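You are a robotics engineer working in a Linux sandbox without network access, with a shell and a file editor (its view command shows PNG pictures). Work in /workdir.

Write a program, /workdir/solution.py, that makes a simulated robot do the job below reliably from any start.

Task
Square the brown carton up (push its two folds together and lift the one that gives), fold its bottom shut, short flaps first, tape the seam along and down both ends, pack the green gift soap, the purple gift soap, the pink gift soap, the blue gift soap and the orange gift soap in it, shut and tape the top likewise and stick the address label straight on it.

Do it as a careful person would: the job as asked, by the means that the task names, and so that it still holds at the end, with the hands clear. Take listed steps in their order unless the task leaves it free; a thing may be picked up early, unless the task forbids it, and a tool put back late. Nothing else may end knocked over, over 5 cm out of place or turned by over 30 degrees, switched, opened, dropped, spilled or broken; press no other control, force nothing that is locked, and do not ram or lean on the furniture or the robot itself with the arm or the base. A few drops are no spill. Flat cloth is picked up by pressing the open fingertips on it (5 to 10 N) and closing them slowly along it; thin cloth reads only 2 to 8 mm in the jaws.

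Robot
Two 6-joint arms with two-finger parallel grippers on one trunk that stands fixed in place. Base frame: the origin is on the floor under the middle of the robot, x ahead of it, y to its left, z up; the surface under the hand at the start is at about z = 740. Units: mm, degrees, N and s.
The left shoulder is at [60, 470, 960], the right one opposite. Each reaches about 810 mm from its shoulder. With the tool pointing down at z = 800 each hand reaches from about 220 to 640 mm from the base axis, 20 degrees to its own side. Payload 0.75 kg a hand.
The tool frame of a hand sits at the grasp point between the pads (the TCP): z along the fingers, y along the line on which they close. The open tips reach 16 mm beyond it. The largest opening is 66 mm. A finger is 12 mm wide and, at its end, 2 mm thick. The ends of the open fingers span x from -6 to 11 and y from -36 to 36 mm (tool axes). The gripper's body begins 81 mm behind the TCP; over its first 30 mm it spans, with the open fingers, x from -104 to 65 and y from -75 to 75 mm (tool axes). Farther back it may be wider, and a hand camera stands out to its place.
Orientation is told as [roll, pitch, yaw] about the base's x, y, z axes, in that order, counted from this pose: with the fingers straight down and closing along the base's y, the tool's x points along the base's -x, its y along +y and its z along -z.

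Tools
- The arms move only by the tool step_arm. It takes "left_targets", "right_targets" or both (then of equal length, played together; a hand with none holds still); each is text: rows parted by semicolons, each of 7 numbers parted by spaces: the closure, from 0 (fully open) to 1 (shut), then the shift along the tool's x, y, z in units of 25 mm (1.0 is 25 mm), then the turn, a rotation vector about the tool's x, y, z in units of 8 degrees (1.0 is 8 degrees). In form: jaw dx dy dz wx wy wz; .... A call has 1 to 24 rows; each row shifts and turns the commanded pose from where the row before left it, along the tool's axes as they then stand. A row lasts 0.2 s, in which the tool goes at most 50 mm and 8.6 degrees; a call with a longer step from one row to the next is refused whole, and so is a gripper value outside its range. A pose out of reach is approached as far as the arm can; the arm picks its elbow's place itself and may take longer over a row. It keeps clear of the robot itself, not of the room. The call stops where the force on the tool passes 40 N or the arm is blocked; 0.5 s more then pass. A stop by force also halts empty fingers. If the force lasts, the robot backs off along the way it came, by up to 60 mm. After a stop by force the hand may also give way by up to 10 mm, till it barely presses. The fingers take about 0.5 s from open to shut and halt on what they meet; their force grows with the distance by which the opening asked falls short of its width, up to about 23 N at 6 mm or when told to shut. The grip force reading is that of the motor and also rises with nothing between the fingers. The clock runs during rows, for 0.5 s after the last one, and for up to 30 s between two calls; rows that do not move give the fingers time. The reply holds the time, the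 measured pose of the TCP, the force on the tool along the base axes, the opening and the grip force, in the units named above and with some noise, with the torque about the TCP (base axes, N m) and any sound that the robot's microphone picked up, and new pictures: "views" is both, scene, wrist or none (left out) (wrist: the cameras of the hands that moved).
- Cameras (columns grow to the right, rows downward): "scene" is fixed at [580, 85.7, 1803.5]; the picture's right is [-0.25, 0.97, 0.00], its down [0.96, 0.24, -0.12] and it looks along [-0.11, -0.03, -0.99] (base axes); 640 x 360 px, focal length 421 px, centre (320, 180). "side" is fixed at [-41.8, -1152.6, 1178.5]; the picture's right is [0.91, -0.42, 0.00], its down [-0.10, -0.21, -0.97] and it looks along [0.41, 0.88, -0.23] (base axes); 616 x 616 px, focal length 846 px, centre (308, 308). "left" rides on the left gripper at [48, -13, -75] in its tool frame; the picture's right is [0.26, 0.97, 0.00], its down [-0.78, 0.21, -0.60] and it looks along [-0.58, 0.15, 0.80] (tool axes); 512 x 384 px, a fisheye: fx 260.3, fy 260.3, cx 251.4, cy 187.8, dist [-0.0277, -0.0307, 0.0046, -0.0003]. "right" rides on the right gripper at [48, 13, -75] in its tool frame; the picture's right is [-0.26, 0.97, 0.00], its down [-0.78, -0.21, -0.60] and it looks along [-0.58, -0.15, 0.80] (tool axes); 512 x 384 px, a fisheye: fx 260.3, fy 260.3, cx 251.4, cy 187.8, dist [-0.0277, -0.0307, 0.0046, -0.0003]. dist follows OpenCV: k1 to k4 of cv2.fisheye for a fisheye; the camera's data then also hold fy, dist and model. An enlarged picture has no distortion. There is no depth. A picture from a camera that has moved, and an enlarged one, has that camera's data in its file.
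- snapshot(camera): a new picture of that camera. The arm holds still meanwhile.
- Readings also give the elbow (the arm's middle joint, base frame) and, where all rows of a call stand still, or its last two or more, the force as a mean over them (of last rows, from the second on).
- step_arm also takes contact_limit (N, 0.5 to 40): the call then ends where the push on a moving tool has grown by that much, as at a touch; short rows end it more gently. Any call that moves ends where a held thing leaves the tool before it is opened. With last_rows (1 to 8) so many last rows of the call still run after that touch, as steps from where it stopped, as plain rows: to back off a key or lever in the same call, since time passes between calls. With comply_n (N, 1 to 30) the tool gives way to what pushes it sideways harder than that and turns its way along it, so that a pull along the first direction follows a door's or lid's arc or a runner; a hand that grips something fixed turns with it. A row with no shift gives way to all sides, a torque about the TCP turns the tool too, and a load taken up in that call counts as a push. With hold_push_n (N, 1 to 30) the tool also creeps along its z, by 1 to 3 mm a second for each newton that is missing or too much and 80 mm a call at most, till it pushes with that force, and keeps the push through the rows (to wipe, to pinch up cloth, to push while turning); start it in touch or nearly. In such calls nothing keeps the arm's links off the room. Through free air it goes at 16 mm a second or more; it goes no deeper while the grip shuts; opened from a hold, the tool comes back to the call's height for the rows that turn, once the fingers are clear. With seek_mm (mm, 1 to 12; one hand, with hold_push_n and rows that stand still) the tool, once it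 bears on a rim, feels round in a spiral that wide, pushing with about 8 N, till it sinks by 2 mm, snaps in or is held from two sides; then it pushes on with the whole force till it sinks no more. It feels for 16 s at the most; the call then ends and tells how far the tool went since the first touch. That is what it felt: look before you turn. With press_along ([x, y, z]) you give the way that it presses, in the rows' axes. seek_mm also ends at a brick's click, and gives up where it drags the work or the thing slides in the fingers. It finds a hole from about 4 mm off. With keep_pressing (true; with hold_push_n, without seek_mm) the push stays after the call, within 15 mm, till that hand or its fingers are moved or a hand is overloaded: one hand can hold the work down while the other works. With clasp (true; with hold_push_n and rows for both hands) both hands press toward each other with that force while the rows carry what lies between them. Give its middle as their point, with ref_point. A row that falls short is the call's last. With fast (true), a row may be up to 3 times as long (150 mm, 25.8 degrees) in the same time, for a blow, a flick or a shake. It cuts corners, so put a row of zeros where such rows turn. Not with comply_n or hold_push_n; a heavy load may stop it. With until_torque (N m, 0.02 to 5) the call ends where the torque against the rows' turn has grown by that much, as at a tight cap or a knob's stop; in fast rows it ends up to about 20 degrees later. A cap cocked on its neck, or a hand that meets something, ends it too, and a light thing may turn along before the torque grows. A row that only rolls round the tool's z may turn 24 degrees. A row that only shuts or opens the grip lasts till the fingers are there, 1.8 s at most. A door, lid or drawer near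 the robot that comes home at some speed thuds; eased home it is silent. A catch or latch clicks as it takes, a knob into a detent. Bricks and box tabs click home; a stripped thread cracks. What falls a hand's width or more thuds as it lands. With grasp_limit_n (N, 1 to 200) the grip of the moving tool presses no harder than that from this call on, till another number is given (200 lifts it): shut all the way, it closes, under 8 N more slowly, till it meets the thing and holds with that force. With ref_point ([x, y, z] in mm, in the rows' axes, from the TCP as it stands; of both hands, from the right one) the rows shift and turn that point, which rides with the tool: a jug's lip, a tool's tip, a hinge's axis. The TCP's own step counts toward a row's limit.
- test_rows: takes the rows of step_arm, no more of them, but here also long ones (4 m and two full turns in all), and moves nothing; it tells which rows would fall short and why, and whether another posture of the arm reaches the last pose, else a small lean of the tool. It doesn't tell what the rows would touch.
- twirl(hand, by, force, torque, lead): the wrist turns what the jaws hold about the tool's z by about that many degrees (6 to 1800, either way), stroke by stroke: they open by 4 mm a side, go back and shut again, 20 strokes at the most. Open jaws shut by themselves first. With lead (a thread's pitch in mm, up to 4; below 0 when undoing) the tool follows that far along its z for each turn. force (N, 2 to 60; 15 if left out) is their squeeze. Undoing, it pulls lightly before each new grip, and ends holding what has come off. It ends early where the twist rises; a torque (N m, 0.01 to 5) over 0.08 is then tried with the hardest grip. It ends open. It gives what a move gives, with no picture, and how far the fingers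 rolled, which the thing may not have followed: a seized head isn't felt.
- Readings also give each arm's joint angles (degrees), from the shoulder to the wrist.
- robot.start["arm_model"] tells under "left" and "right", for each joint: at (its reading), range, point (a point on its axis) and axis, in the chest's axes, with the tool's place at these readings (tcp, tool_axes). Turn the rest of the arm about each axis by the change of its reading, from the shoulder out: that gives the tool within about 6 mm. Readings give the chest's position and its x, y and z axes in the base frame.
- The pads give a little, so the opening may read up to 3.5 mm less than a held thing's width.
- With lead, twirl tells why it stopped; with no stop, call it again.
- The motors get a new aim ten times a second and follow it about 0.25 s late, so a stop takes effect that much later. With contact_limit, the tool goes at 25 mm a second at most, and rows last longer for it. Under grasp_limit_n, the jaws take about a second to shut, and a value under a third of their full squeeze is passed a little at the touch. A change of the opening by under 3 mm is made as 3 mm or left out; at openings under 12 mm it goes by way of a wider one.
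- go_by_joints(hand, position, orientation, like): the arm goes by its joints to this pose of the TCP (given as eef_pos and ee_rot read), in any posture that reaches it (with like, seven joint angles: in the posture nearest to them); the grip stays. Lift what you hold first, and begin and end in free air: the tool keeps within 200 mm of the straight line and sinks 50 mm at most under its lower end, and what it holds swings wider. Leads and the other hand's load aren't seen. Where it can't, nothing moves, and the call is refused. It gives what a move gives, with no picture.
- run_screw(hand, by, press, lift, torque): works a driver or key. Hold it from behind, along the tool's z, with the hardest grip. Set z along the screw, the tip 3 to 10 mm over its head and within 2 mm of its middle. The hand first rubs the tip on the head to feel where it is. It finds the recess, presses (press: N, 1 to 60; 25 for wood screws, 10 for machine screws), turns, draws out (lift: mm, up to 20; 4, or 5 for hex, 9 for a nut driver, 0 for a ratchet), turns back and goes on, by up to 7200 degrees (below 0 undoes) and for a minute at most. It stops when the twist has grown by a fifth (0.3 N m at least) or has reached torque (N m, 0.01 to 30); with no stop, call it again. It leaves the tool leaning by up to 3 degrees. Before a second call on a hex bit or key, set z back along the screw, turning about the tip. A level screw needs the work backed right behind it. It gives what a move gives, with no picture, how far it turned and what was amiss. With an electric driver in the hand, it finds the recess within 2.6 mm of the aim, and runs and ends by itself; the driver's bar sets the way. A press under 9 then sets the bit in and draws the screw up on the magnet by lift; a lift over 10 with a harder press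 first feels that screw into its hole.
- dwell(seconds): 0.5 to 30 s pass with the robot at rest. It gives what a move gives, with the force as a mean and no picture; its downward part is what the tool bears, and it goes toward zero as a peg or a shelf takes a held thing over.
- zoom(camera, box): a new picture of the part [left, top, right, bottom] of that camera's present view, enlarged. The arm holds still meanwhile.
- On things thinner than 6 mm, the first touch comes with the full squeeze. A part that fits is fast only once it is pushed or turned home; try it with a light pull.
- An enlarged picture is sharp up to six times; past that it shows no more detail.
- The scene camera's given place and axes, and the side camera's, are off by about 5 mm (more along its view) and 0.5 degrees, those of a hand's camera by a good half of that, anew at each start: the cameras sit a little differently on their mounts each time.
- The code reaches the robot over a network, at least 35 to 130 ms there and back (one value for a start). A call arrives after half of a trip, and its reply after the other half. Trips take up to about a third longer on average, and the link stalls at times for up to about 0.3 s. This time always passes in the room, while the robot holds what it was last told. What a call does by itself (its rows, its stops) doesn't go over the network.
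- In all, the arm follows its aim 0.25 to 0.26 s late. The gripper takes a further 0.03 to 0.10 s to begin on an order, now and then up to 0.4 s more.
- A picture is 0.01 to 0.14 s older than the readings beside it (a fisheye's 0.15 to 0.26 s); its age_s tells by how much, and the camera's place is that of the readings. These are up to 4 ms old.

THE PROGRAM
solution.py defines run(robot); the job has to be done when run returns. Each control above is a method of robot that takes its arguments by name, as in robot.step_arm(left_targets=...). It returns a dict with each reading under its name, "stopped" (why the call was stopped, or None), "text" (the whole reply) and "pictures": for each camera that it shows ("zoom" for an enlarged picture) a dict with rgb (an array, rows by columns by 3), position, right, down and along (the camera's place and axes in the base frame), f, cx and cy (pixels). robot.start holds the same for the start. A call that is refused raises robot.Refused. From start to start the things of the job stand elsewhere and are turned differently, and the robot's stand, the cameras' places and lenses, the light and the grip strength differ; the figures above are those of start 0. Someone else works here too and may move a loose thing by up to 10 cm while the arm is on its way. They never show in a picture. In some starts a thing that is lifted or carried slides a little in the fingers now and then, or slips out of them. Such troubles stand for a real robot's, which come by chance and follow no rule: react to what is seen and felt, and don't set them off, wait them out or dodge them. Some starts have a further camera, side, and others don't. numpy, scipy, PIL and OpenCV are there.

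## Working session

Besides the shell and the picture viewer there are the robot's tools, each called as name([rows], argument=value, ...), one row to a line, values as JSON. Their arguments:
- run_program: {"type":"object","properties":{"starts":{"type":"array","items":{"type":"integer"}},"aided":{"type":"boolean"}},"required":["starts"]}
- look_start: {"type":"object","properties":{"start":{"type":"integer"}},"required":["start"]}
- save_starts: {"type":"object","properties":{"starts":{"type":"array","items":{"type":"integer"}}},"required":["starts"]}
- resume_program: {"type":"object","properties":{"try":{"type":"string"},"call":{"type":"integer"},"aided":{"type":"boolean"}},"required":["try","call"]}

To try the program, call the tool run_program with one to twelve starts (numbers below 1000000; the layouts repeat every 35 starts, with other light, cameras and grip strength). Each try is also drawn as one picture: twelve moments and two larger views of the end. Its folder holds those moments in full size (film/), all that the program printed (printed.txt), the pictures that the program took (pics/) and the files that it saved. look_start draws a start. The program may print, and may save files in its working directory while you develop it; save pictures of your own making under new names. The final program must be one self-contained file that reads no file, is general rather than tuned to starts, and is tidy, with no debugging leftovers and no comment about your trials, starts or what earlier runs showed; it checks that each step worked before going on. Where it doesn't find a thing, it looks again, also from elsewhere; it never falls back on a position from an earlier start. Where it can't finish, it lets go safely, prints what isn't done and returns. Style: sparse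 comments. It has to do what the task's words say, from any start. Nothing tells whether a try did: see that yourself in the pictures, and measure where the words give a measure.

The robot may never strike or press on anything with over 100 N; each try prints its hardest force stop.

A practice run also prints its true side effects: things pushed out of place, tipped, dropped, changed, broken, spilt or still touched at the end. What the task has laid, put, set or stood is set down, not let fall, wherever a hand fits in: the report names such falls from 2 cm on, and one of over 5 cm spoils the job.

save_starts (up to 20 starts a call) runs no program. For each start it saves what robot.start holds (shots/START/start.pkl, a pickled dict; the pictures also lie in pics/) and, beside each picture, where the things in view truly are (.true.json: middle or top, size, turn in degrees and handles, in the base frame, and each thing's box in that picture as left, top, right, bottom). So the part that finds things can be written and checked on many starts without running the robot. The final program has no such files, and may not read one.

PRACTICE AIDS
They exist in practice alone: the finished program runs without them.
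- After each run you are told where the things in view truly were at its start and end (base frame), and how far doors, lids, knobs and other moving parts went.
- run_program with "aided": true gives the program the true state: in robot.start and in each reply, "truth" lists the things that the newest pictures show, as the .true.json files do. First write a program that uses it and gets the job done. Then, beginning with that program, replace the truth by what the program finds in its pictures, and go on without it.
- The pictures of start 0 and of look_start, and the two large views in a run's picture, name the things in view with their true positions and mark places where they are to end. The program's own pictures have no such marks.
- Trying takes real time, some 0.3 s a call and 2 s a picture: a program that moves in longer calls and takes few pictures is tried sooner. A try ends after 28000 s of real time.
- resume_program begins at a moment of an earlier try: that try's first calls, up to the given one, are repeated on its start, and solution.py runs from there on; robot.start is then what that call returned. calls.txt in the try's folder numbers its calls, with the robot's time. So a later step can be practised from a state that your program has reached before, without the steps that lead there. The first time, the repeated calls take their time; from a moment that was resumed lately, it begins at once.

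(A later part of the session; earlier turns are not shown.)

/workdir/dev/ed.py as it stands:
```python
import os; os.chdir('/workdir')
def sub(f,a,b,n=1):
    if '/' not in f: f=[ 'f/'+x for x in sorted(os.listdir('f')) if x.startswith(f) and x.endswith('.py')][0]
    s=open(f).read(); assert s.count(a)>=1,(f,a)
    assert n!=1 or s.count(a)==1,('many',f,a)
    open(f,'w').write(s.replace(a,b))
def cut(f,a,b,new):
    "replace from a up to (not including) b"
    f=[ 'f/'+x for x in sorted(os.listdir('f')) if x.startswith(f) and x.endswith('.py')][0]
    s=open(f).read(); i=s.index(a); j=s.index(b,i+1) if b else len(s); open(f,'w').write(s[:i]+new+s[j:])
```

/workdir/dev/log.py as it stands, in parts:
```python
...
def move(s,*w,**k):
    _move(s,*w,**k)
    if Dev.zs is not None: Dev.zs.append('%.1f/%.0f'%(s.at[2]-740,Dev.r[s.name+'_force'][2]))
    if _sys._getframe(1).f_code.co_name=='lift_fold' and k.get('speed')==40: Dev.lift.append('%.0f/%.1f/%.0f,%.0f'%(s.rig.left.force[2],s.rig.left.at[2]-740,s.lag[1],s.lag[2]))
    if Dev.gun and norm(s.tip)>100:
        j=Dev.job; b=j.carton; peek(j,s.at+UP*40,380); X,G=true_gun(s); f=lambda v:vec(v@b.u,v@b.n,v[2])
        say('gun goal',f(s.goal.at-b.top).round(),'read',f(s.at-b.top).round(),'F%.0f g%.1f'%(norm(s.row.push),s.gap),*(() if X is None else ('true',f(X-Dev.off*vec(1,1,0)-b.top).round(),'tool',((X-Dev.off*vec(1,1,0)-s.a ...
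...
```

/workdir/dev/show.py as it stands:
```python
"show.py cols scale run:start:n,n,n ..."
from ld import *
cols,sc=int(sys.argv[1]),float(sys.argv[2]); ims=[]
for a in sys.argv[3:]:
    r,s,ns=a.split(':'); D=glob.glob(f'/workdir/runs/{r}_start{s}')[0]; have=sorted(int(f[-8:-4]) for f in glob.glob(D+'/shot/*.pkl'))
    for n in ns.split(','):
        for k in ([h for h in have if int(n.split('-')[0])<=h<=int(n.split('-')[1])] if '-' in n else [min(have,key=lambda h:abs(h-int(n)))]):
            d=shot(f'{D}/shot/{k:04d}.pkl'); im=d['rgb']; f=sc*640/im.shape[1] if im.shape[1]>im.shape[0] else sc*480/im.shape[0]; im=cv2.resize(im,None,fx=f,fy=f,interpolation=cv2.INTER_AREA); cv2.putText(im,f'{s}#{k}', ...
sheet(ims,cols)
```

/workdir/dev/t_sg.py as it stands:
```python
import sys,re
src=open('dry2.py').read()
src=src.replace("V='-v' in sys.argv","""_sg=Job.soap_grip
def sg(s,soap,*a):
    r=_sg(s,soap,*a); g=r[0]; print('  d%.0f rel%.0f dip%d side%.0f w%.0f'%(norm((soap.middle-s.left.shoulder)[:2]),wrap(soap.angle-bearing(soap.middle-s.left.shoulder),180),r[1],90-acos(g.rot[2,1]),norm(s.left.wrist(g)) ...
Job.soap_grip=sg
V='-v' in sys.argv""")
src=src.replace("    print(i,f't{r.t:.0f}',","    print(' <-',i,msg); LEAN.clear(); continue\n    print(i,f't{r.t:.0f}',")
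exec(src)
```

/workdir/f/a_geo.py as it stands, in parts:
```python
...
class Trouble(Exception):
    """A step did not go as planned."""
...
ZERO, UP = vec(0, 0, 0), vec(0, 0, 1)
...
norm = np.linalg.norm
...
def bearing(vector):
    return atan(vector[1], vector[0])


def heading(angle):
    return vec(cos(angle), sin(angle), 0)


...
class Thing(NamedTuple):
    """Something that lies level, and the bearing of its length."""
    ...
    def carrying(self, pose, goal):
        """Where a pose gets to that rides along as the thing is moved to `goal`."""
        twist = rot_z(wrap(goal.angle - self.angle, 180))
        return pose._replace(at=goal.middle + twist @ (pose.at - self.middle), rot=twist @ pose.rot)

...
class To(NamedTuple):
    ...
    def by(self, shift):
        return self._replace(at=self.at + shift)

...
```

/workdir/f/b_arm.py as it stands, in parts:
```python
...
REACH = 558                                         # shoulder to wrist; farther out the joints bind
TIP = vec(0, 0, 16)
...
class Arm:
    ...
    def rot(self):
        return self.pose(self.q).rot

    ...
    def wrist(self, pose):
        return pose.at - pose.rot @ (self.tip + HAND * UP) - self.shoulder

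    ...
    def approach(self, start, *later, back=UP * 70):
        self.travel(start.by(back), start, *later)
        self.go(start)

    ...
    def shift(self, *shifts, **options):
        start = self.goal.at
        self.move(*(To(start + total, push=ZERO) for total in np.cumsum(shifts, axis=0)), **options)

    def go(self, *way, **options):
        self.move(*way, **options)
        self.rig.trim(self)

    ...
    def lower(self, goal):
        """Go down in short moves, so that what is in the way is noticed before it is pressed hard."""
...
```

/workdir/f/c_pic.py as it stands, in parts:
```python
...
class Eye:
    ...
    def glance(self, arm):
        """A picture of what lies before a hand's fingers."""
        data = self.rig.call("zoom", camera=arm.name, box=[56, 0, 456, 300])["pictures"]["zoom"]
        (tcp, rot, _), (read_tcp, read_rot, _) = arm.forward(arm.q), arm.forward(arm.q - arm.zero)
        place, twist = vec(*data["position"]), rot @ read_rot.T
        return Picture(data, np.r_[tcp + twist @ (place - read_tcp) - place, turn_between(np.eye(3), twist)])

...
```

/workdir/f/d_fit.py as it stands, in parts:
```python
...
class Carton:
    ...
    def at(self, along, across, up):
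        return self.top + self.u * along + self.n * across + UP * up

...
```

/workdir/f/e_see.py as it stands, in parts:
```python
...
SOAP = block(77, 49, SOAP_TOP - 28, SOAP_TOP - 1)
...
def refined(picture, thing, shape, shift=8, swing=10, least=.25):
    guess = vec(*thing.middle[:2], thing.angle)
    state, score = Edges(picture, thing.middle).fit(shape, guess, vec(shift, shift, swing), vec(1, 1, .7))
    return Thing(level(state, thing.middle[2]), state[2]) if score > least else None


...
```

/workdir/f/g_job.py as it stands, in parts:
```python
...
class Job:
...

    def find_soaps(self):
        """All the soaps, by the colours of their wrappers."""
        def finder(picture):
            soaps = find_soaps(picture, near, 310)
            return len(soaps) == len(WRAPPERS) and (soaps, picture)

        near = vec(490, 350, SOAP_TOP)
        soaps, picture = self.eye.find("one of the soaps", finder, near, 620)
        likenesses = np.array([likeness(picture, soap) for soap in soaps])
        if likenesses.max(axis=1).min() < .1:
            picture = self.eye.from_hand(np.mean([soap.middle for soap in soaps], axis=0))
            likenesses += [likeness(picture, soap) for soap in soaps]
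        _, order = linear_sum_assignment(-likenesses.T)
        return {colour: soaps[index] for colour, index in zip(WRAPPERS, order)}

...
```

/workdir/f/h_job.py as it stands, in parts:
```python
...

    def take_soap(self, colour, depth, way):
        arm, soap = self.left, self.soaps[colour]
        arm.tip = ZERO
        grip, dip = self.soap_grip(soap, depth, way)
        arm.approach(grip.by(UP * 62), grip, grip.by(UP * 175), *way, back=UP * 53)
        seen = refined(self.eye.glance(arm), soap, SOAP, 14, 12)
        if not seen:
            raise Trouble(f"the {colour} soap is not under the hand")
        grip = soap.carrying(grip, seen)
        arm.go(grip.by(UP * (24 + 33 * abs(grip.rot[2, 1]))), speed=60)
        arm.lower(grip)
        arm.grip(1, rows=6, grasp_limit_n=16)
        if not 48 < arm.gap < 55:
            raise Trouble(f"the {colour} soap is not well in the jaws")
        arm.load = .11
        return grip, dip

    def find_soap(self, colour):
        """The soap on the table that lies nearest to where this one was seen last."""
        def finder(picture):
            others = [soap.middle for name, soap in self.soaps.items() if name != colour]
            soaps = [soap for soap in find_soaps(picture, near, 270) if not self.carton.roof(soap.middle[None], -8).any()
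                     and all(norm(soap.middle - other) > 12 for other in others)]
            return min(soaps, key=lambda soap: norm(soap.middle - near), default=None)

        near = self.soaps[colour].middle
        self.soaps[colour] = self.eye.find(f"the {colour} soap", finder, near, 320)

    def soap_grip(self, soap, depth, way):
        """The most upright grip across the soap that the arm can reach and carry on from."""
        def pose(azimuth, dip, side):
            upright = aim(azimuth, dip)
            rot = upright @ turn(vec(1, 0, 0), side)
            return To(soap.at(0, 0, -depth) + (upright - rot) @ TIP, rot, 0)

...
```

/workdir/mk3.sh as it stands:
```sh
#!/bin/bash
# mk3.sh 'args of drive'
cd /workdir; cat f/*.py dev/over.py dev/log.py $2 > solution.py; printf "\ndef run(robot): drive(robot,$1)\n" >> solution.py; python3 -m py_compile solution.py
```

```bash
cd /workdir/dev && python3 show.py 3 0.7 142:127:535,545,567,589,611,558; grep -n "orange" -A6 ../runs/130_start57/log.txt | cut -c1-150; sed -n '/== 5 /,/#360/p' ../runs/142_start159/log.txt | cut -c1-175 | sed -n 8,60p
```

```text
88:#571 == 13 pack the orange soap t968 real1163
89-#578 glance (array([-13.,   6.]), -1)
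90-#582 TROUBLE something is in the left hand's way ['<lambda>:1180', 'pack:1696', 'put_soap:1707', 'take_soap:1738'] l[700. 437. 804.] gap65.4 r[ 304
91-#584 w? b[? ? ? ?] t[? 0 ? -4]
92-#589 look standi [410  38  89  91  -3   2  -5 -32] moved [0 0 0] true-est [-0.1 -1.3 -1. ] 2 w? b[? ? ? ?] t[? 0 ? -4]
93-#596 glance (array([ 5., -2.]), 0)
94-#604 gap 49.5 N 16.6 lag [-0.6  0.4  1.2]
#248 see -1 [ 1.  1.  0. -2. -3.] 0.44 goal [-141.   -6.  -45.] read [-142.   -6.  -50.] F0 g21.8 true [-144.   -3.  -55.] [-0.  1.  1.] tls -47 13 -5
#249 see -1 [ 1.  1.  0. -2. -3.] 0.46 goal [-140.   -5.  -44.] read [-141.   -5.  -49.] F0 g21.8 true [-144.   -3.  -55.] [-0.  1.  1.] tls -47 13 -5
#260 see -1 [ 1.  1.  0. -1. -3.] 0.51 goal [-125.   -1.  -44.] read [-125.   -2.  -45.] F5 g21.8 true [-128.   -0.  -53.] [0. 0. 1.] tls -48 14 -4
#261 NOTE heard: rip
#262 NOTE heard: rip
#263 stroke (-1, -46, -2, 2) True 2 goal [-127.    0.   -5.] read [-124.    1.   -6.] F5 g22.4 true [-127.   -0.  -14.] [ 2. -2.  2.] tls -45 14 -3
#267 see 0 [ 1.  0.  0.  1. -2.] 0.40 goal [-86.   5.  35.] read [-81.   6.  33.] F0 g22.1 true [-86.   6.  27.] [ 1. -1.  1.] tls -20 3 -8
#270 NOTE heard: rip
#272 NOTE heard: rip
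#276 see 0 [ 2.  2.  0. -0. -1.] 0.41 goal [-87.   2.  15.] read [-90.   1.  15.] F5 g22.1 true [-90.   5.  14.] [1. 4. 0.] tls -21 2 -9
#277 NOTE heard: rip
#278 NOTE heard: rip, rip
#279 stroke (0, -91, 30, 3) True 5 goal [30.  3. 14.] read [18.  2. 14.] F5 g22.1 true [23.  3. 15.] [ 2.  3. -2.] tls -20 3 -5
#284 FORCE l 29 [-4.  4. 28.] [ 33.  29.  84.  44.  56. -89.] ['run_tape', 'run_tape', 'hold_down']
#285 see 0 [ 2.  3.  0.  1. -1.] 0.37 goal [32.  5. 17.] read [21.  3. 16.] F5 g22.1 true [24.  2. 15.] [ 2.  3. -2.] tls -20 3 -5
#286 NOTE heard: rip
#287 NOTE heard: rip
#288 stroke (0, 30, 103, 2) True 2 goal [103.   3.  14.] read [93.  1. 14.] F5 g22.1 true [101.   2.  16.] [ 2.  3. -2.] tls -20 3 -5
#290 see 0 [-0.  0.  0. -0. -1.] 0.38 goal [102.   8.  31.] read [99.  9. 27.] F0 g21.8 true [103.  -3.  27.] [ 3. -3. -5.] tls -19 4 1
#294 see 1 [ 2.  1.  0. -0.  2.] 0.51 goal [144.  -1. -19.] read [144.   1. -21.] F0 g21.8 true [148.   2. -27.] [ 2.  1. -1.] tls 50 17 8
#303 NOTE heard: snap, rip
#305 see 1 [10. 17.  0.  0.  2.] 0.49 goal [131. -21. -28.] read [130. -15. -33.] F7 g25.3 true [127. -13. -35.] [10. 16. -0.] tls 48 15 -2
#310 see 1 [12. 10.  0. -1. -0.] 0.54 goal [138.  -9. -15.] read [140.  -8. -16.] F0 g24.0 true [143.   5. -21.] [10. 13.  2.] tls 54 17 4
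#317 FORCE r 29 [-4. 27. -9.] [ 92.  46.  58. -84.  70.  40.] ['stroke', 'stroke', 'land']
#321 see 1 [13.  9.  0. -1. -1.] 0.54 goal [124.  -2. -15.] read [124.   0. -18.] F3 g24.0 true [129.  14. -25.] [10. 13.  1.] tls 53 17 4
#328 STOP stopped in row 4 (right hand): the force on the tool passed its limit at 40 N (t
#328 FORCE r 3 [ 2. -0. -2.] [ 94.  51.  56. -84.  70.  42.] ['stroke', 'fly', 'persist']
#329 STOP stopped in row 3 (right hand): the force on the tool passed its limit at 40 N (t
#329 FORCE r 4 [-0.  4. -1.] [ 94.  51.  57. -85.  70.  44.] ['stroke', 'fly', 'persist']
#330 STOP stopped in row 4 (right hand): the force on the tool passed its limit at 40 N (t
#330 FORCE r 5 [ 1. -4. -2.] [ 94.  51.  57. -85.  70.  44.] ['stroke', 'fly', 'persist']
#335 STOP stopped in row 5 (right hand): the force on the tool passed its limit at 40 N (t
#335 FORCE r 4 [-0.  3. -2.] [ 94.  51.  57. -84.  70.  47.] ['leave', 'persist', 'glide']
#337 STOP stopped in row 7 (right hand): the force on the tool passed its limit at 40 N (t
#337 FORCE r 3 [ 1. -2. -2.] [ 94.  52.  57. -84.  70.  50.] ['leave', 'persist', 'glide']
#341 NOTE heard: snap
#350 gap 23.0 N 9.7 lag [ 1.4 -0.4 -0.7]
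#353 end put_gun
#353 TROUBLE stopped in row 4 (right hand): the force on the tool passed its limit at 40 N (the readings are from after the stop); the commanded pose is now the me ['tape:1510
#355 w88 b[92 ? 90 90] t[-1 ? 1 ?]
#359 look on its [419  19  50  89  99  88  53  35] moved [0 0 0]  w88 b[92 91 90 90] t[-1 ? 1 ?]
#370 followed 5 l at [91. -1. 10.] lag [ 1.  1. -5.] push [-1. -0. -4.]
#373 end hold_shut lz919
#378 glance (array([2., 2.]), 0)
#391 gap 22.1 N 10.9 lag [-0.6 -1.1 -0.8]
#394 gap 21.8 N 26.5 lag [0.7 3.6 3.9]
#395 end take_gun lz919 rz883
#399 see -1 [ 1.  0.  0. -3. -3.] 0.36 goal [-140.   -8.  -46.] read [-140.  -11.  -50.] F0 g21.8 true [-142.   -8.  -56.] [0. 1. 1.] tls -47 12 -6
#400 see -1 [ 1.  0.  0. -3. -3.] 0.39 goal [-140.   -7.  -46.] read [-140.  -11.  -50.] F0 g21.8 true [-141.  -11.  -57.] [1. 0. 0.] tls -47 12 -4
#409 FORCE r 27 [ 25.  -1. -10.] [  9.  48.  61.  79.  70. -52.] ['stroke', 'stroke', 'land']
#410 FORCE r 30 [ 28.  -0. -10.] [  9.  48.  61.  79.  70. -52.] ['stroke', 'stroke', 'land']
#411 see -1 [ 2.  0.  0. -2. -3.] 0.42 goal [-127.   -2.  -46.] read [-127.   -6.  -48.] F5 g21.8 true [-129.   -4.  -57.] [ 1. -0.  1.] tls -47 13 -4
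#412 NOTE heard: rip
```

View /workdir/v/a.png

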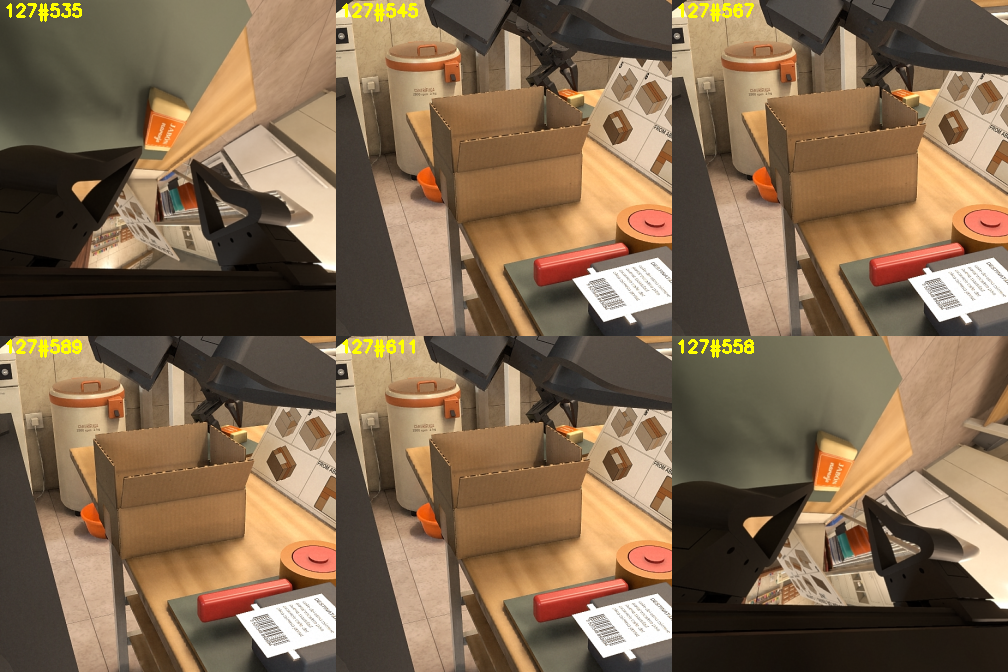

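```bash
cd /workdir; for d in 142_start141 134_start106 126_start36 142_start168 133_start133; do echo $d; sed -n '/pack the green/,/pack the pink/p' runs/$d/log.txt | grep "gap\|glance\|TROUB" | cut -c1-100; done; cd dev; python3 show.py 3 0.7 142:141:$(grep -A3 "pack the green" ../runs/142_start141/log.txt | grep glance | cut -d' ' -f1 | tr -d '#') 134:106:$(grep -A3 "pack the green" ../runs/134_start106/log.txt | grep glance | cut -d' ' -f1 | tr -d '#') 142:127:529
```

```text
142_start141
#627 glance (array([-0., -4.]), -1)
#634 gap 53.0 N 14.9 lag [1.1 1.3 0.8]
#657 glance (array([ 0., -2.]), -2)
#665 gap 49.6 N 14.0 lag [ 2.4 -0.7  3.9]
134_start106
#455 glance (array([-0., -1.]), 0)
#462 gap 53.7 N 13.3 lag [-0.2 -0.1  2. ]
#484 glance (array([1., 2.]), 0)
#490 gap 49.6 N 13.0 lag [1.6 0.2 3.2]
126_start36
#432 glance (array([ 3., -6.]), 1)
#440 gap 51.0 N 10.4 lag [ 0.9 -0.8  1.9]
#457 glance (array([-1.,  5.]), 0)
#465 gap 49.6 N 10.8 lag [2.  0.8 5.5]
142_start168
#443 glance (array([ 3., -2.]), 1)
#450 gap 51.2 N 13.8 lag [2.3 0.4 1.2]
#471 glance (array([3., 0.]), 0)
#479 gap 51.0 N 14.1 lag [ 0.1 -1.6  0.5]
133_start133
#444 glance (array([ 3., -1.]), 0)
#452 gap 51.0 N 16.0 lag [ 2.1 -2.6  3.2]
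#473 glance (array([ 3., -0.]), 0)
#480 gap 51.5 N 16.3 lag [-1.2  1.4  0.9]
```

View /workdir/v/a.png

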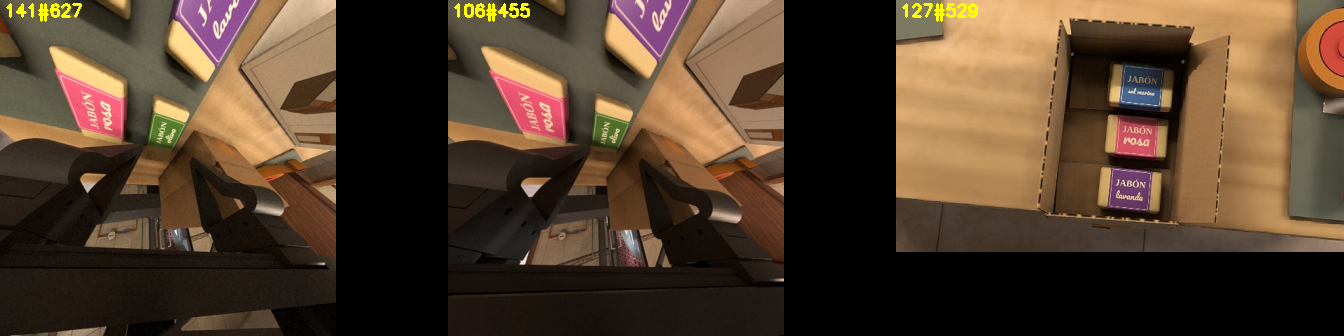

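```bash
cd /workdir && cat > /tmp/e4.py <<'EOF'
import sys; sys.path.insert(0,'/workdir/dev')
from ed import *
cut('h','    def take_soap','    def find_soap','''    def take_soap(self, colour, depth, way):
        """A soap that only a hand leant sideways can reach is drawn nearer first."""
        arm, soap = self.left, self.soaps[colour]
        arm.tip = ZERO
        grip, dip = self.soap_grip(soap, depth, way)
        arm.approach(grip.by(UP * 62), grip, grip.by(UP * 175), *way, back=UP * 53)
        seen = refined(self.eye.glance(arm), soap, SOAP, 14, 12)
        if not seen:
            raise Trouble(f"the {colour} soap is not under the hand")
        grip, slant = soap.carrying(grip, seen), abs(grip.rot[2, 1])
        arm.go(grip.by(UP * (24 + 33 * slant)), speed=60)
        arm.lower(grip.by(UP * 14 * slant))
        arm.move(grip, speed=25)
        arm.grip(1, rows=6, grasp_limit_n=16)
        if slant > .18 and norm(arm.wrist(grip)) > REACH - 30:
            nearer = 220 * slant * heading(bearing(arm.shoulder - seen.middle))
            arm.shift(nearer + UP * 3, speed=30)
            arm.grip(0)
            arm.shift(-30 * grip.rot[:, 2], UP * 80)
            self.soaps[colour] = Thing(seen.middle + nearer, seen.angle)
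            return self.take_soap(colour, depth, way)
        if not 48 < arm.gap < 55:
            raise Trouble(f"the {colour} soap is not well in the jaws")
        arm.load = .11
        return grip, dip

''')
sub('h','''soap.at(0, 0, -depth) + (upright - rot) @ TIP''','''soap.at(0, 0, -min(depth, 13 - abs(side) / 2)) + (upright - rot) @ TIP''')
EOF
python3 /tmp/e4.py; ./mk3.sh ""; (cd dev; python3 t_sg.py 22 1 28 | cut -c1-260); grep -n "orange" runs/142_start127/log.txt | head -1; sed -n 526,530p runs/142_start127/calls.txt; ./mk3.sh "resume=('142',13),last=13"
```

```text
  d473 rel-73 dip75 side0 w461;  d513 rel-68 dip75 side0 w496;  d556 rel-80 dip75 side0 w549;  d590 rel-62 dip62 side0 w553;  d652 rel-73 dip68 side20 w556;  d576 rel-73 dip68 side0 w558; <- 22 
  d520 rel40 dip75 side21 w512;  d611 rel27 dip68 side0 w545;  d473 rel27 dip75 side0 w428;  d572 rel29 dip75 side0 w527;  d490 rel19 dip75 side0 w539; <- 1 
  d606 rel-71 dip68 side7 w556;  d585 rel-88 dip75 side8 w555;  d525 rel-73 dip68 side0 w508;  d501 rel-78 dip75 side0 w493;  d427 rel-72 dip75 side0 w414; <- 28 
91:#528 == 13 pack the orange soap t895 real950
526 894.0 s step_arm
527 894.9 s step_arm
528 895.0 s zoom
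529 898.0 s zoom
530 898.1 s zoom
```

```bash
cd /workdir && for s in 141 147 159 204; do echo == $s; awk '/see 1 |stroke \(1|stroke \(0, 30|heard|ends|end take_gun/' runs/142_start$s/log.txt | awk '/stroke \(0, 30/{p=1} p{print} /ends/{p=0}' | cut -c1-175 | sed 's/NOTE heard://' | awk '{ if ($2=="rip"||$2=="snap"||$2=="rip,"||$2=="snap,") printf "   <%s>", $0; else printf "\n%s", $0 }' | head -$([ $s = 159 ] && echo 40 || echo 22); done 2>&1 | sed 's/\. / /g; s/  */ /g' | cut -c1-200
```

```text
== 141

#326 stroke (0, 30, 103, 2) True 4 goal [103 0 20.] read [91 -0 20.] F5 g23.1 true [ 96 -13 14.] [ 2 4 -5.] tls -22 -0 4
#332 see 1 [ 0 -0 0 4 -3.] 0.34 goal [133 10 -11.] read [137 10 -12.] F0 g21.8 true [135 6 -18.] [ 3 -0 -1.] tls 60 -1 2 <#340 snap, rip>
#343 see 1 [ 5 15 0 4 3.] 0.30 goal [140 -9 -18.] read [140 -5 -22.] F6 g25.2 true [129 -11 -24.] [ 6 13 -1.] tls 60 -1 -5 <#344 rip>
#351 see 1 [ 6 19 0 4 3.] 0.26 goal [143 1 -18.] read [145 1 -21.] F0 g25.5 true [128 -3 -17.] [ 7 15 -0.] tls 62 -2 1 <#356 rip> <#360 rip>
#362 see 1 [ 6 17 0 3 2.] 0.28 goal [142 2 -17.] read [142 3 -17.] F5 g25.5 true [129 -1 -18.] [ 7 15 -0.] tls 61 0 -0 <#363 rip> <#364 rip>
#369 see 1 [ 6 18 0 3 2.] 0.27 goal [143 4 -18.] read [146 6 -17.] F0 g25.5 true [131 3 -15.] [ 7 15 1.] tls 62 0 1 <#376 rip>
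#380 see 1 [ 6 18 0 3 2.] 0.28 goal [142 2 -17.] read [142 3 -18.] F6 g25.5 true [128 -2 -18.] [ 8 15 0.] tls 61 0 -1 <#381 rip> <#382 rip>
#383 stroke (1, -16, -60, 2) False 9 goal [140 3 -60.] read [140 4 -58.] F6 g25.5 true [129 1 -60.] [ 7 16 -0.] tls 61 0 0 <#385 snap>
#386 ends {-1}
#484 stroke (0, 30, 103, 2) True 2 goal [106 4 13.] read [92 1 13.] F5 g22.4 true [95 7 14.] [2 7 3.] tls -22 -1 -7
#490 see 1 [ 2 -1 0 1 -0.] 0.46 goal [141 -3 -18.] read [144 -1 -18.] F0 g21.8 true [147 3 -20.] [ 2 0 -0.] tls 59 1 0 <#498 rip>
#501 see 1 [ 7 15 0 2 -2.] 0.44 goal [127 -15 -18.] read [127 -12 -22.] F6 g25.2 true [128 -12 -20.] [ 8 15 -0.] tls 58 1 -6 <#502 rip>
#506 see 1 [ 5 9 0 1 -2.] 0.42 goal [144 9 -18.] read [143 9 -21.] F0 g23.5 true [146 12 -21.] [ 5 10 -0.] tls 59 3 3 <#514 rip>
#517 see 1 [ 5 10 0 2 -2.] 0.42 goal [125 -2 -20.] read [125 -1 -24.] F4 g23.5 true [127 1 -24.] [ 6 11 0.] tls 59 3 -1
#520 stroke (1, -16, -60, 2) True 3 goal [121 0 -60.] read [121 -1 -62.] F4 g23.5 true [127 1 -65.] [ 6 10 0.] tls 59 2 0 <#522 snap>
#523 ends {1, -1}
#962 stroke (0, 30, 103, 2) True 2 goal [103 3 11.] read [93 0 11.] F5 g22.4 true [97 -5 13.] [ 4 3 -2.] tls -22 -0 1
#968 see 1 [ 2 -0 0 1 -1.] 0.45 goal [139 3 -16.] read [139 -1 -17.] F0 g21.8 true [141 2 -18.] [ 2 -0 -1.] tls 60 -1 2 <#976 rip> <#977 rip>
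#979 see 1 [ 7 11 0 1 -1.] 0.44 goal [127 -13 -15.] read [127 -10 -15.] F7 g24.1 true [129 -8 -19.] [ 6 12 -1.] tls 58 -0 -3
#984 see 1 [ 6 10 0 1 -1.] 0.45 goal [144 3 -20.] read [145 3 -21.] F0 g23.5 true [145 5 -22.] [ 6 11 0.] tls 58 2 2
#995 see 1 [ 6 10 0 1 -2.] 0.42 goal [129 -0 -20.] read [129 -2 -23.] F4 g23.5 true [128 2 -22.] [ 6 10 0.] tls 59 2 1
== 147

#296 stroke (0, 30, 103, 2) True 2 goal [103 3 14.] read [89 2 15.] F5 g22.8 true [94 -1 15.] [ 4 7 -0.] tls -21 0 -2
#302 see 1 [2 1 0 1 1.] 0.40 goal [142 3 -17.] read [144 4 -13.] F0 g21.8 true [144 6 -16.] [ 2 -0 -0.] tls 52 17 6 <#311 snap, rip>
#313 see 1 [10 17 0 1 0.] 0.37 goal [132 -20 -24.] read [132 -14 -21.] F6 g25.4 true [128 -13 -22.] [ 9 15 0.] tls 51 14 -4
#318 see 1 [12 11 0 2 -2.] 0.32 goal [143 -7 -20.] read [145 -4 -22.] F0 g23.8 true [147 6 -25.] [10 12 2.] tls 53 17 1
#329 see 1 [12 11 0 2 -2.] 0.32 goal [127 2 -20.] read [127 3 -24.] F4 g23.8 true [127 12 -26.] [11 12 2.] tls 54 16 1 <#330 rip>
#337 see 1 [12 11 0 2 -2.] 0.32 goal [145 1 -20.] read [148 5 -18.] F0 g23.8 true [149 14 -20.] [11 12 2.] tls 53 17 2 <#343 rip>
#348 see 1 [12 12 0 2 -2.] 0.32 goal [126 0 -19.] read [127 3 -22.] F5 g24.1 true [128 11 -25.] [11 14 2.] tls 53 17 -1 <#349 rip>
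#356 see 1 [13 12 0 3 -3.] 0.31 goal [143 -3 -19.] read [147 0 -22.] F0 g23.8 true [147 9 -23.] [12 13 3.] tls 55 16 1 <#363 rip>
#367 see 1 [14 18 0 3 -2.] 0.34 goal [135 -1 -25.] read [133 4 -26.] F6 g25.4 true [127 7 -25.] [14 16 2.] tls 53 15 -2 <#368 rip>
#370 stroke (1, -16, -60, 2) False 6 goal [132 1 -63.] read [131 2 -62.] F6 g25.7 true [128 7 -63.] [14 18 2.] tls 56 14 0 <#372 snap>
#373 ends {-1}
#482 stroke (0, 30, 103, 2) True 2 goal [103 3 14.] read [93 3 14.] F5 g22.8 true [102 -0 14.] [ 6 7 -2.] tls -23 -0 -1
#488 see 1 [ 4 1 0 1 -2.] 0.35 goal [143 3 -17.] read [148 6 -16.] F0 g21.8 true [149 8 -21.] [ 3 0 -1.] tls 51 18 6 <#496 rip>
#499 see 1 [17 20 0 1 -2.] 0.36 goal [136 -37 -29.] read [136 -29 -27.] F6 g26.1 true [130 -27 -27.] [16 18 1.] tls 49 12 -9
#504 see 1 [20 14 0 2 -4.] 0.27 goal [139 -10 -17.] read [139 -9 -16.] F0 g24.1 true [136 2 -15.] [18 13 4.] tls 56 17 0
#515 see 1 [21 15 0 1 -4.] 0.32 goal [131 -5 -23.] read [127 2 -25.] F6 g25.4 true [126 13 -31.] [20 15 2.] tls 53 12 -2 <#516 rip>
#518 stroke (1, -16, -60, 2) True 2 goal [135 -0 -60.] read [135 5 -68.] F6 g26.1 true [127 10 -68.] [22 18 3.] tls 57 11 -1 <#520 snap>
#521 ends {1, -1}
#939 stroke (0, 30, 103, 2) True 2 goal [103 3 13.] read [93 1 13.] F5 g22.1 true [100 -1 14.] [ 4 3 -2.] tls -22 -0 -1
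#945 see 1 [ 4 -3 0 -1 -2.] 0.44 goal [138 -8 -12.] read [142 -5 -12.] F0 g21.8 true [149 7 -21.] [ 2 -1 -1.] tls 56 6 5 <#953 rip>
#956 see 1 [ 8 7 0 0 -2.] 0.42 goal [121 -11 -15.] read [121 -8 -14.] F4 g23.4 true [128 -0 -25.] [ 7 10 -1.] tls 56 4 -1
== 159

#288 stroke (0, 30, 103, 2) True 2 goal [103 3 14.] read [93 1 14.] F5 g22.1 true [101 2 16.] [ 2 3 -2.] tls -20 3 -5
#294 see 1 [ 2 1 0 -0 2.] 0.51 goal [144 -1 -19.] read [144 1 -21.] F0 g21.8 true [148 2 -27.] [ 2 1 -1.] tls 50 17 8 <#303 snap, rip>
#305 see 1 [10 17 0 0 2.] 0.49 goal [131 -21 -28.] read [130 -15 -33.] F7 g25.3 true [127 -13 -35.] [10 16 -0.] tls 48 15 -2
#310 see 1 [12 10 0 -1 -0.] 0.54 goal [138 -9 -15.] read [140 -8 -16.] F0 g24.0 true [143 5 -21.] [10 13 2.] tls 54 17 4
#321 see 1 [13 9 0 -1 -1.] 0.54 goal [124 -2 -15.] read [124 0 -18.] F3 g24.0 true [129 14 -25.] [10 13 1.] tls 53 17 4 <#341 snap>
#395 end take_gun lz919 rz883 <#412 rip> <#414 rip> <#424 rip> <#427 rip> <#431 rip, rip> <#432 rip, rip> <#439 rip> <#440 rip>
#441 stroke (0, 30, 103, 2) True 2 goal [103 3 16.] read [93 -1 16.] F5 g22.1 true [99 4 15.] [3 6 1.] tls -20 2 -9
#447 see 1 [3 1 0 1 1.] 0.51 goal [142 1 -17.] read [145 1 -20.] F0 g21.8 true [146 1 -25.] [ 3 1 -1.] tls 50 17 7 <#455 rip>
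#458 see 1 [10 15 0 1 0.] 0.49 goal [125 -19 -24.] read [125 -12 -23.] F6 g25.0 true [124 -11 -26.] [10 15 0.] tls 49 16 -3
#463 see 1 [15 8 0 -0 -2.] 0.47 goal [139 -17 -18.] read [141 -16 -21.] F0 g23.4 true [147 0 -29.] [13 13 3.] tls 51 18 0
#474 see 1 [15 8 0 -1 -3.] 0.47 goal [117 -2 -17.] read [117 -1 -19.] F4 g23.4 true [125 17 -29.] [13 13 3.] tls 52 19 1
#482 see 1 [15 7 0 -1 -2.] 0.48 goal [142 0 -16.] read [141 -1 -23.] F0 g23.4 true [148 17 -32.] [13 13 3.] tls 52 19 3
#493 see 1 [15 7 0 -1 -2.] 0.46 goal [116 -1 -15.] read [116 -0 -19.] F5 g23.4 true [124 18 -28.] [12 12 2.] tls 52 19 2
#501 see 1 [15 8 0 -1 -2.] 0.49 goal [142 -1 -17.] read [143 -3 -24.] F0 g23.4 true [148 15 -31.] [13 12 4.] tls 53 19 3
#512 see 1 [16 7 0 -3 -2.] 0.42 goal [116 -3 -12.] read [116 -0 -11.] F6 g23.7 true [123 20 -23.] [13 13 3.] tls 52 20 1
#515 stroke (1, -16, -60, 2) False 1 goal [122 0 -60.] read [121 4 -58.] F6 g24.0 true [123 20 -66.] [14 14 2.] tls 52 19 2
#519 ends {-1}
#617 stroke (0, 30, 103, 2) True 2 goal [103 3 16.] read [95 -1 16.] F5 g22.1 true [103 -4 15.] [ 4 1 -3.] tls -20 3 -3
#623 see 1 [3 1 0 1 1.] 0.52 goal [141 4 -15.] read [142 3 -20.] F0 g21.8 true [143 3 -26.] [ 3 1 -1.] tls 52 16 7 <#632 rip>
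#634 see 1 [11 7 0 -2 0.] 0.47 goal [116 -28 -18.] read [117 -25 -21.] F4 g23.7 true [123 -11 -33.] [ 9 11 -0.] tls 49 15 -2
#639 see 1 [13 8 0 -1 -1.] 0.51 goal [139 -6 -16.] read [139 -6 -19.] F0 g23.4 true [145 9 -27.] [11 12 2.] tls 53 18 3
#650 see 1 [13 7 0 -1 -2.] 0.49 goal [116 -3 -15.] read [116 -0 -17.] F4 g23.4 true [123 15 -26.] [11 12 2.] tls 52 18 2
#658 see 1 [13 7 0 -1 -2.] 0.50 goal [141 0 -15.] read [145 2 -18.] F0 g23.4 true [153 21 -26.] [11 12 2.] tls 52 19 4
#669 see 1 [13 7 0 -1 -2.] 0.45 goal [117 -2 -14.] read [116 2 -14.] F5 g23.7 true [124 19 -23.] [11 13 2.] tls 52 19 1
#677 see 1 [13 9 0 -0 -2.] 0.53 goal [141 1 -16.] read [142 1 -20.] F0 g23.7 true [149 15 -28.] [12 13 2.] tls 53 17 4
#688 see 1 [14 7 0 -3 -2.] 0.45 goal [116 -5 -13.] read [116 -2 -12.] F6 g23.7 true [123 16 -22.] [12 13 2.] tls 52 19 1
#691 stroke (1, -16, -60, 2) False 1 goal [121 1 -63.] read [120 3 -61.] F6 g24.0 true [122 19 -68.] [12 14 2.] tls 52 19 1
#695 ends {-1}
#789 stroke (0, 30, 103, 2) True 2 goal [103 3 15.] read [93 2 15.] F5 g22.1 true [96 2 15.] [ 2 2 -0.] tls -18 3 -7
#795 see 1 [ 3 1 0 -1 2.] 0.53 goal [142 2 -16.] read [144 2 -20.] F0 g21.8 true [145 4 -22.] [ 2 0 -1.] tls 53 16 7 <#803 rip>
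#806 see 1 [ 4 7 0 -2 3.] 0.46 goal [119 0 -17.] read [118 4 -21.] F6 g23.7 true [122 3 -26.] [ 3 8 -2.] tls 50 16 3 <#807 rip>
#809 stroke (1, -16, -60, 2) True 2 goal [119 3 -60.] read [119 4 -59.] F6 g23.7 true [123 3 -65.] [ 4 9 -3.] tls 52 14 4 <#810 snap>
#811 ends {1, -1}
#1242 stroke (0, 30, 103, 2) True 3 goal [103 3 14.] read [93 1 15.] F5 g22.1 true [102 -3 14.] [9 5 1.] tls -22 -1 -3
#1248 see 1 [8 1 0 0 0.] 0.59 goal [141 2 -16.] read [144 3 -14.] F0 g21.8 true [148 3 -20.] [ 8 1 -1.] tls 56 7 5 <#1256 rip>
#1259 see 1 [15 13 0 2 -2.] 0.55 goal [123 -21 -23.] read [123 -16 -24.] F6 g24.3 true [127 -13 -29.] [15 14 0.] tls 53 6 -5
#1264 see 1 [16 12 0 1 -1.] 0.60 goal [146 -0 -20.] read [145 -0 -21.] F0 g23.7 true [147 2 -25.] [16 12 1.] tls 57 7 3
#1275 see 1 [16 11 0 1 -1.] 0.45 goal [122 -1 -20.] read [122 2 -21.] F4 g23.7 true [127 6 -27.] [16 12 1.] tls 58 4 1 <#1276 rip>
#1278 stroke (1, -16, -60, 2) True 2 goal [119 0 -60.] read [118 -0 -59.] F4 g23.7 true [126 5 -70.] [15 12 1.] tls 58 3 2 <#1279 snap>
== 204

#303 stroke (0, 30, 103, 2) True 2 goal [103 3 7.] read [91 1 7.] F5 g22.8 true [92 -3 14.] [-3 5 -3.] tls -23 -0 0
#309 see 1 [-1 0 0 -0 3.] 0.39 goal [140 -2 -11.] read [142 -0 -12.] F0 g21.8 true [144 1 -14.] [-2 1 -1.] tls 56 7 2 <#317 rip> <#319 rip>
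#320 see 1 [ 3 10 0 1 2.] 0.36 goal [126 -12 -13.] read [126 -8 -12.] F7 g24.5 true [129 -5 -17.] [ 2 11 -2.] tls 56 5 -2
#325 see 1 [ 3 10 0 1 3.] 0.35 goal [139 -1 -12.] read [140 -1 -13.] F0 g24.5 true [142 1 -16.] [ 2 11 -2.] tls 58 4 3
#334 see 1 [ 3 10 0 1 2.] 0.36 goal [127 -1 -12.] read [127 -1 -12.] F4 g24.5 true [128 3 -16.] [ 1 11 -2.] tls 59 2 2 <#336 rip>
#337 stroke (1, -16, -60, 2) True 3 goal [130 0 -60.] read [130 0 -58.] F4 g24.5 true [129 0 -60.] [ 2 11 -2.] tls 59 1 2 <#339 snap>
#340 ends {1, -1}
#789 stroke (0, 30, 103, 2) True 2 goal [103 3 9.] read [94 1 9.] F5 g23.0 true [97 -7 14.] [ 2 5 -3.] tls -22 -0 2
#795 see 1 [ 1 1 0 -3 1.] 0.33 goal [141 -2 -11.] read [145 -3 -13.] F0 g21.8 true [148 -2 -16.] [ 0 1 -1.] tls 60 -1 4 <#804 rip>
#806 see 1 [ 6 11 0 -2 0.] 0.34 goal [124 -13 -16.] read [124 -9 -17.] F6 g24.2 true [129 -5 -20.] [ 4 12 -1.] tls 57 2 -2
#811 see 1 [ 6 11 0 -2 0.] 0.36 goal [141 -0 -15.] read [141 1 -15.] F0 g24.2 true [145 3 -19.] [ 5 12 -1.] tls 59 1 4
#822 see 1 [ 6 10 0 -2 -0.] 0.36 goal [124 -1 -15.] read [124 -1 -17.] F4 g24.1 true [128 2 -20.] [ 5 12 -0.] tls 59 2 3 <#824 snap, rip>
#828 see 1 [ 5 10 0 -2 -0.] 0.38 goal [141 2 -15.] read [141 1 -18.] F0 g24.0 true [145 4 -20.] [ 4 11 -1.] tls 59 1 5 <#835 snap, rip>
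#839 see 1 [ 5 10 0 -2 -0.] 0.35 goal [124 -1 -16.] read [124 0 -18.] F5 g24.0 true [128 3 -21.] [ 4 12 -1.] tls 58 2 4 <#840 rip> <#841 snap, rip>
#847 see 1 [ 4 9 0 -2 -0.] 0.36 goal [141 3 -15.] read [143 4 -17.] F0 g23.8 true [147 8 -21.] [ 3 10 -1.] tls 59 2 6 <#854 snap, rip>
#858 see 1 [ 5 10 0 -2 -1.] 0.35 goal [124 -3 -17.] read [124 -1 -18.] F6 g24.0 true [128 2 -21.] [ 4 12 -0.] tls 58 3 2 <#859 rip> <#860 snap, rip>
#861 stroke (1, -16, -60, 2) False 8 goal [125 0 -62.] read [125 0 -62.] F6 g24.6 true [128 -4 -64.] [ 7 14 -0.] tls 58 2 1 <#863 snap>
#864 ends {-1}
#963 stroke (0, 30, 103, 2) True 2 goal [103 3 9.] read [94 1 9.] F5 g22.4 true [97 -4 13.] [ 3 4 -1.] tls -22 -0 -0
#969 see 1 [ 1 -0 0 -3 0.] 0.35 goal [141 -3 -10.] read [144 -4 -11.] F0 g21.8 true [148 -3 -14.] [ 1 1 -1.] tls 60 -1 3 <#978 rip>
#980 see 1 [ 6 11 0 -2 -1.] 0.36 goal [124 -13 -14.] read [124 -10 -15.] F6 g24.2 true [128 -8 -20.] [ 5 12 -1.] tls 58 1 -2 <#981 rip>
```

```bash
cd /workdir && mkdir -p bak/143 && cp f/*.py bak/143/ && ./mk3.sh ""
```

```text
(no output)
```

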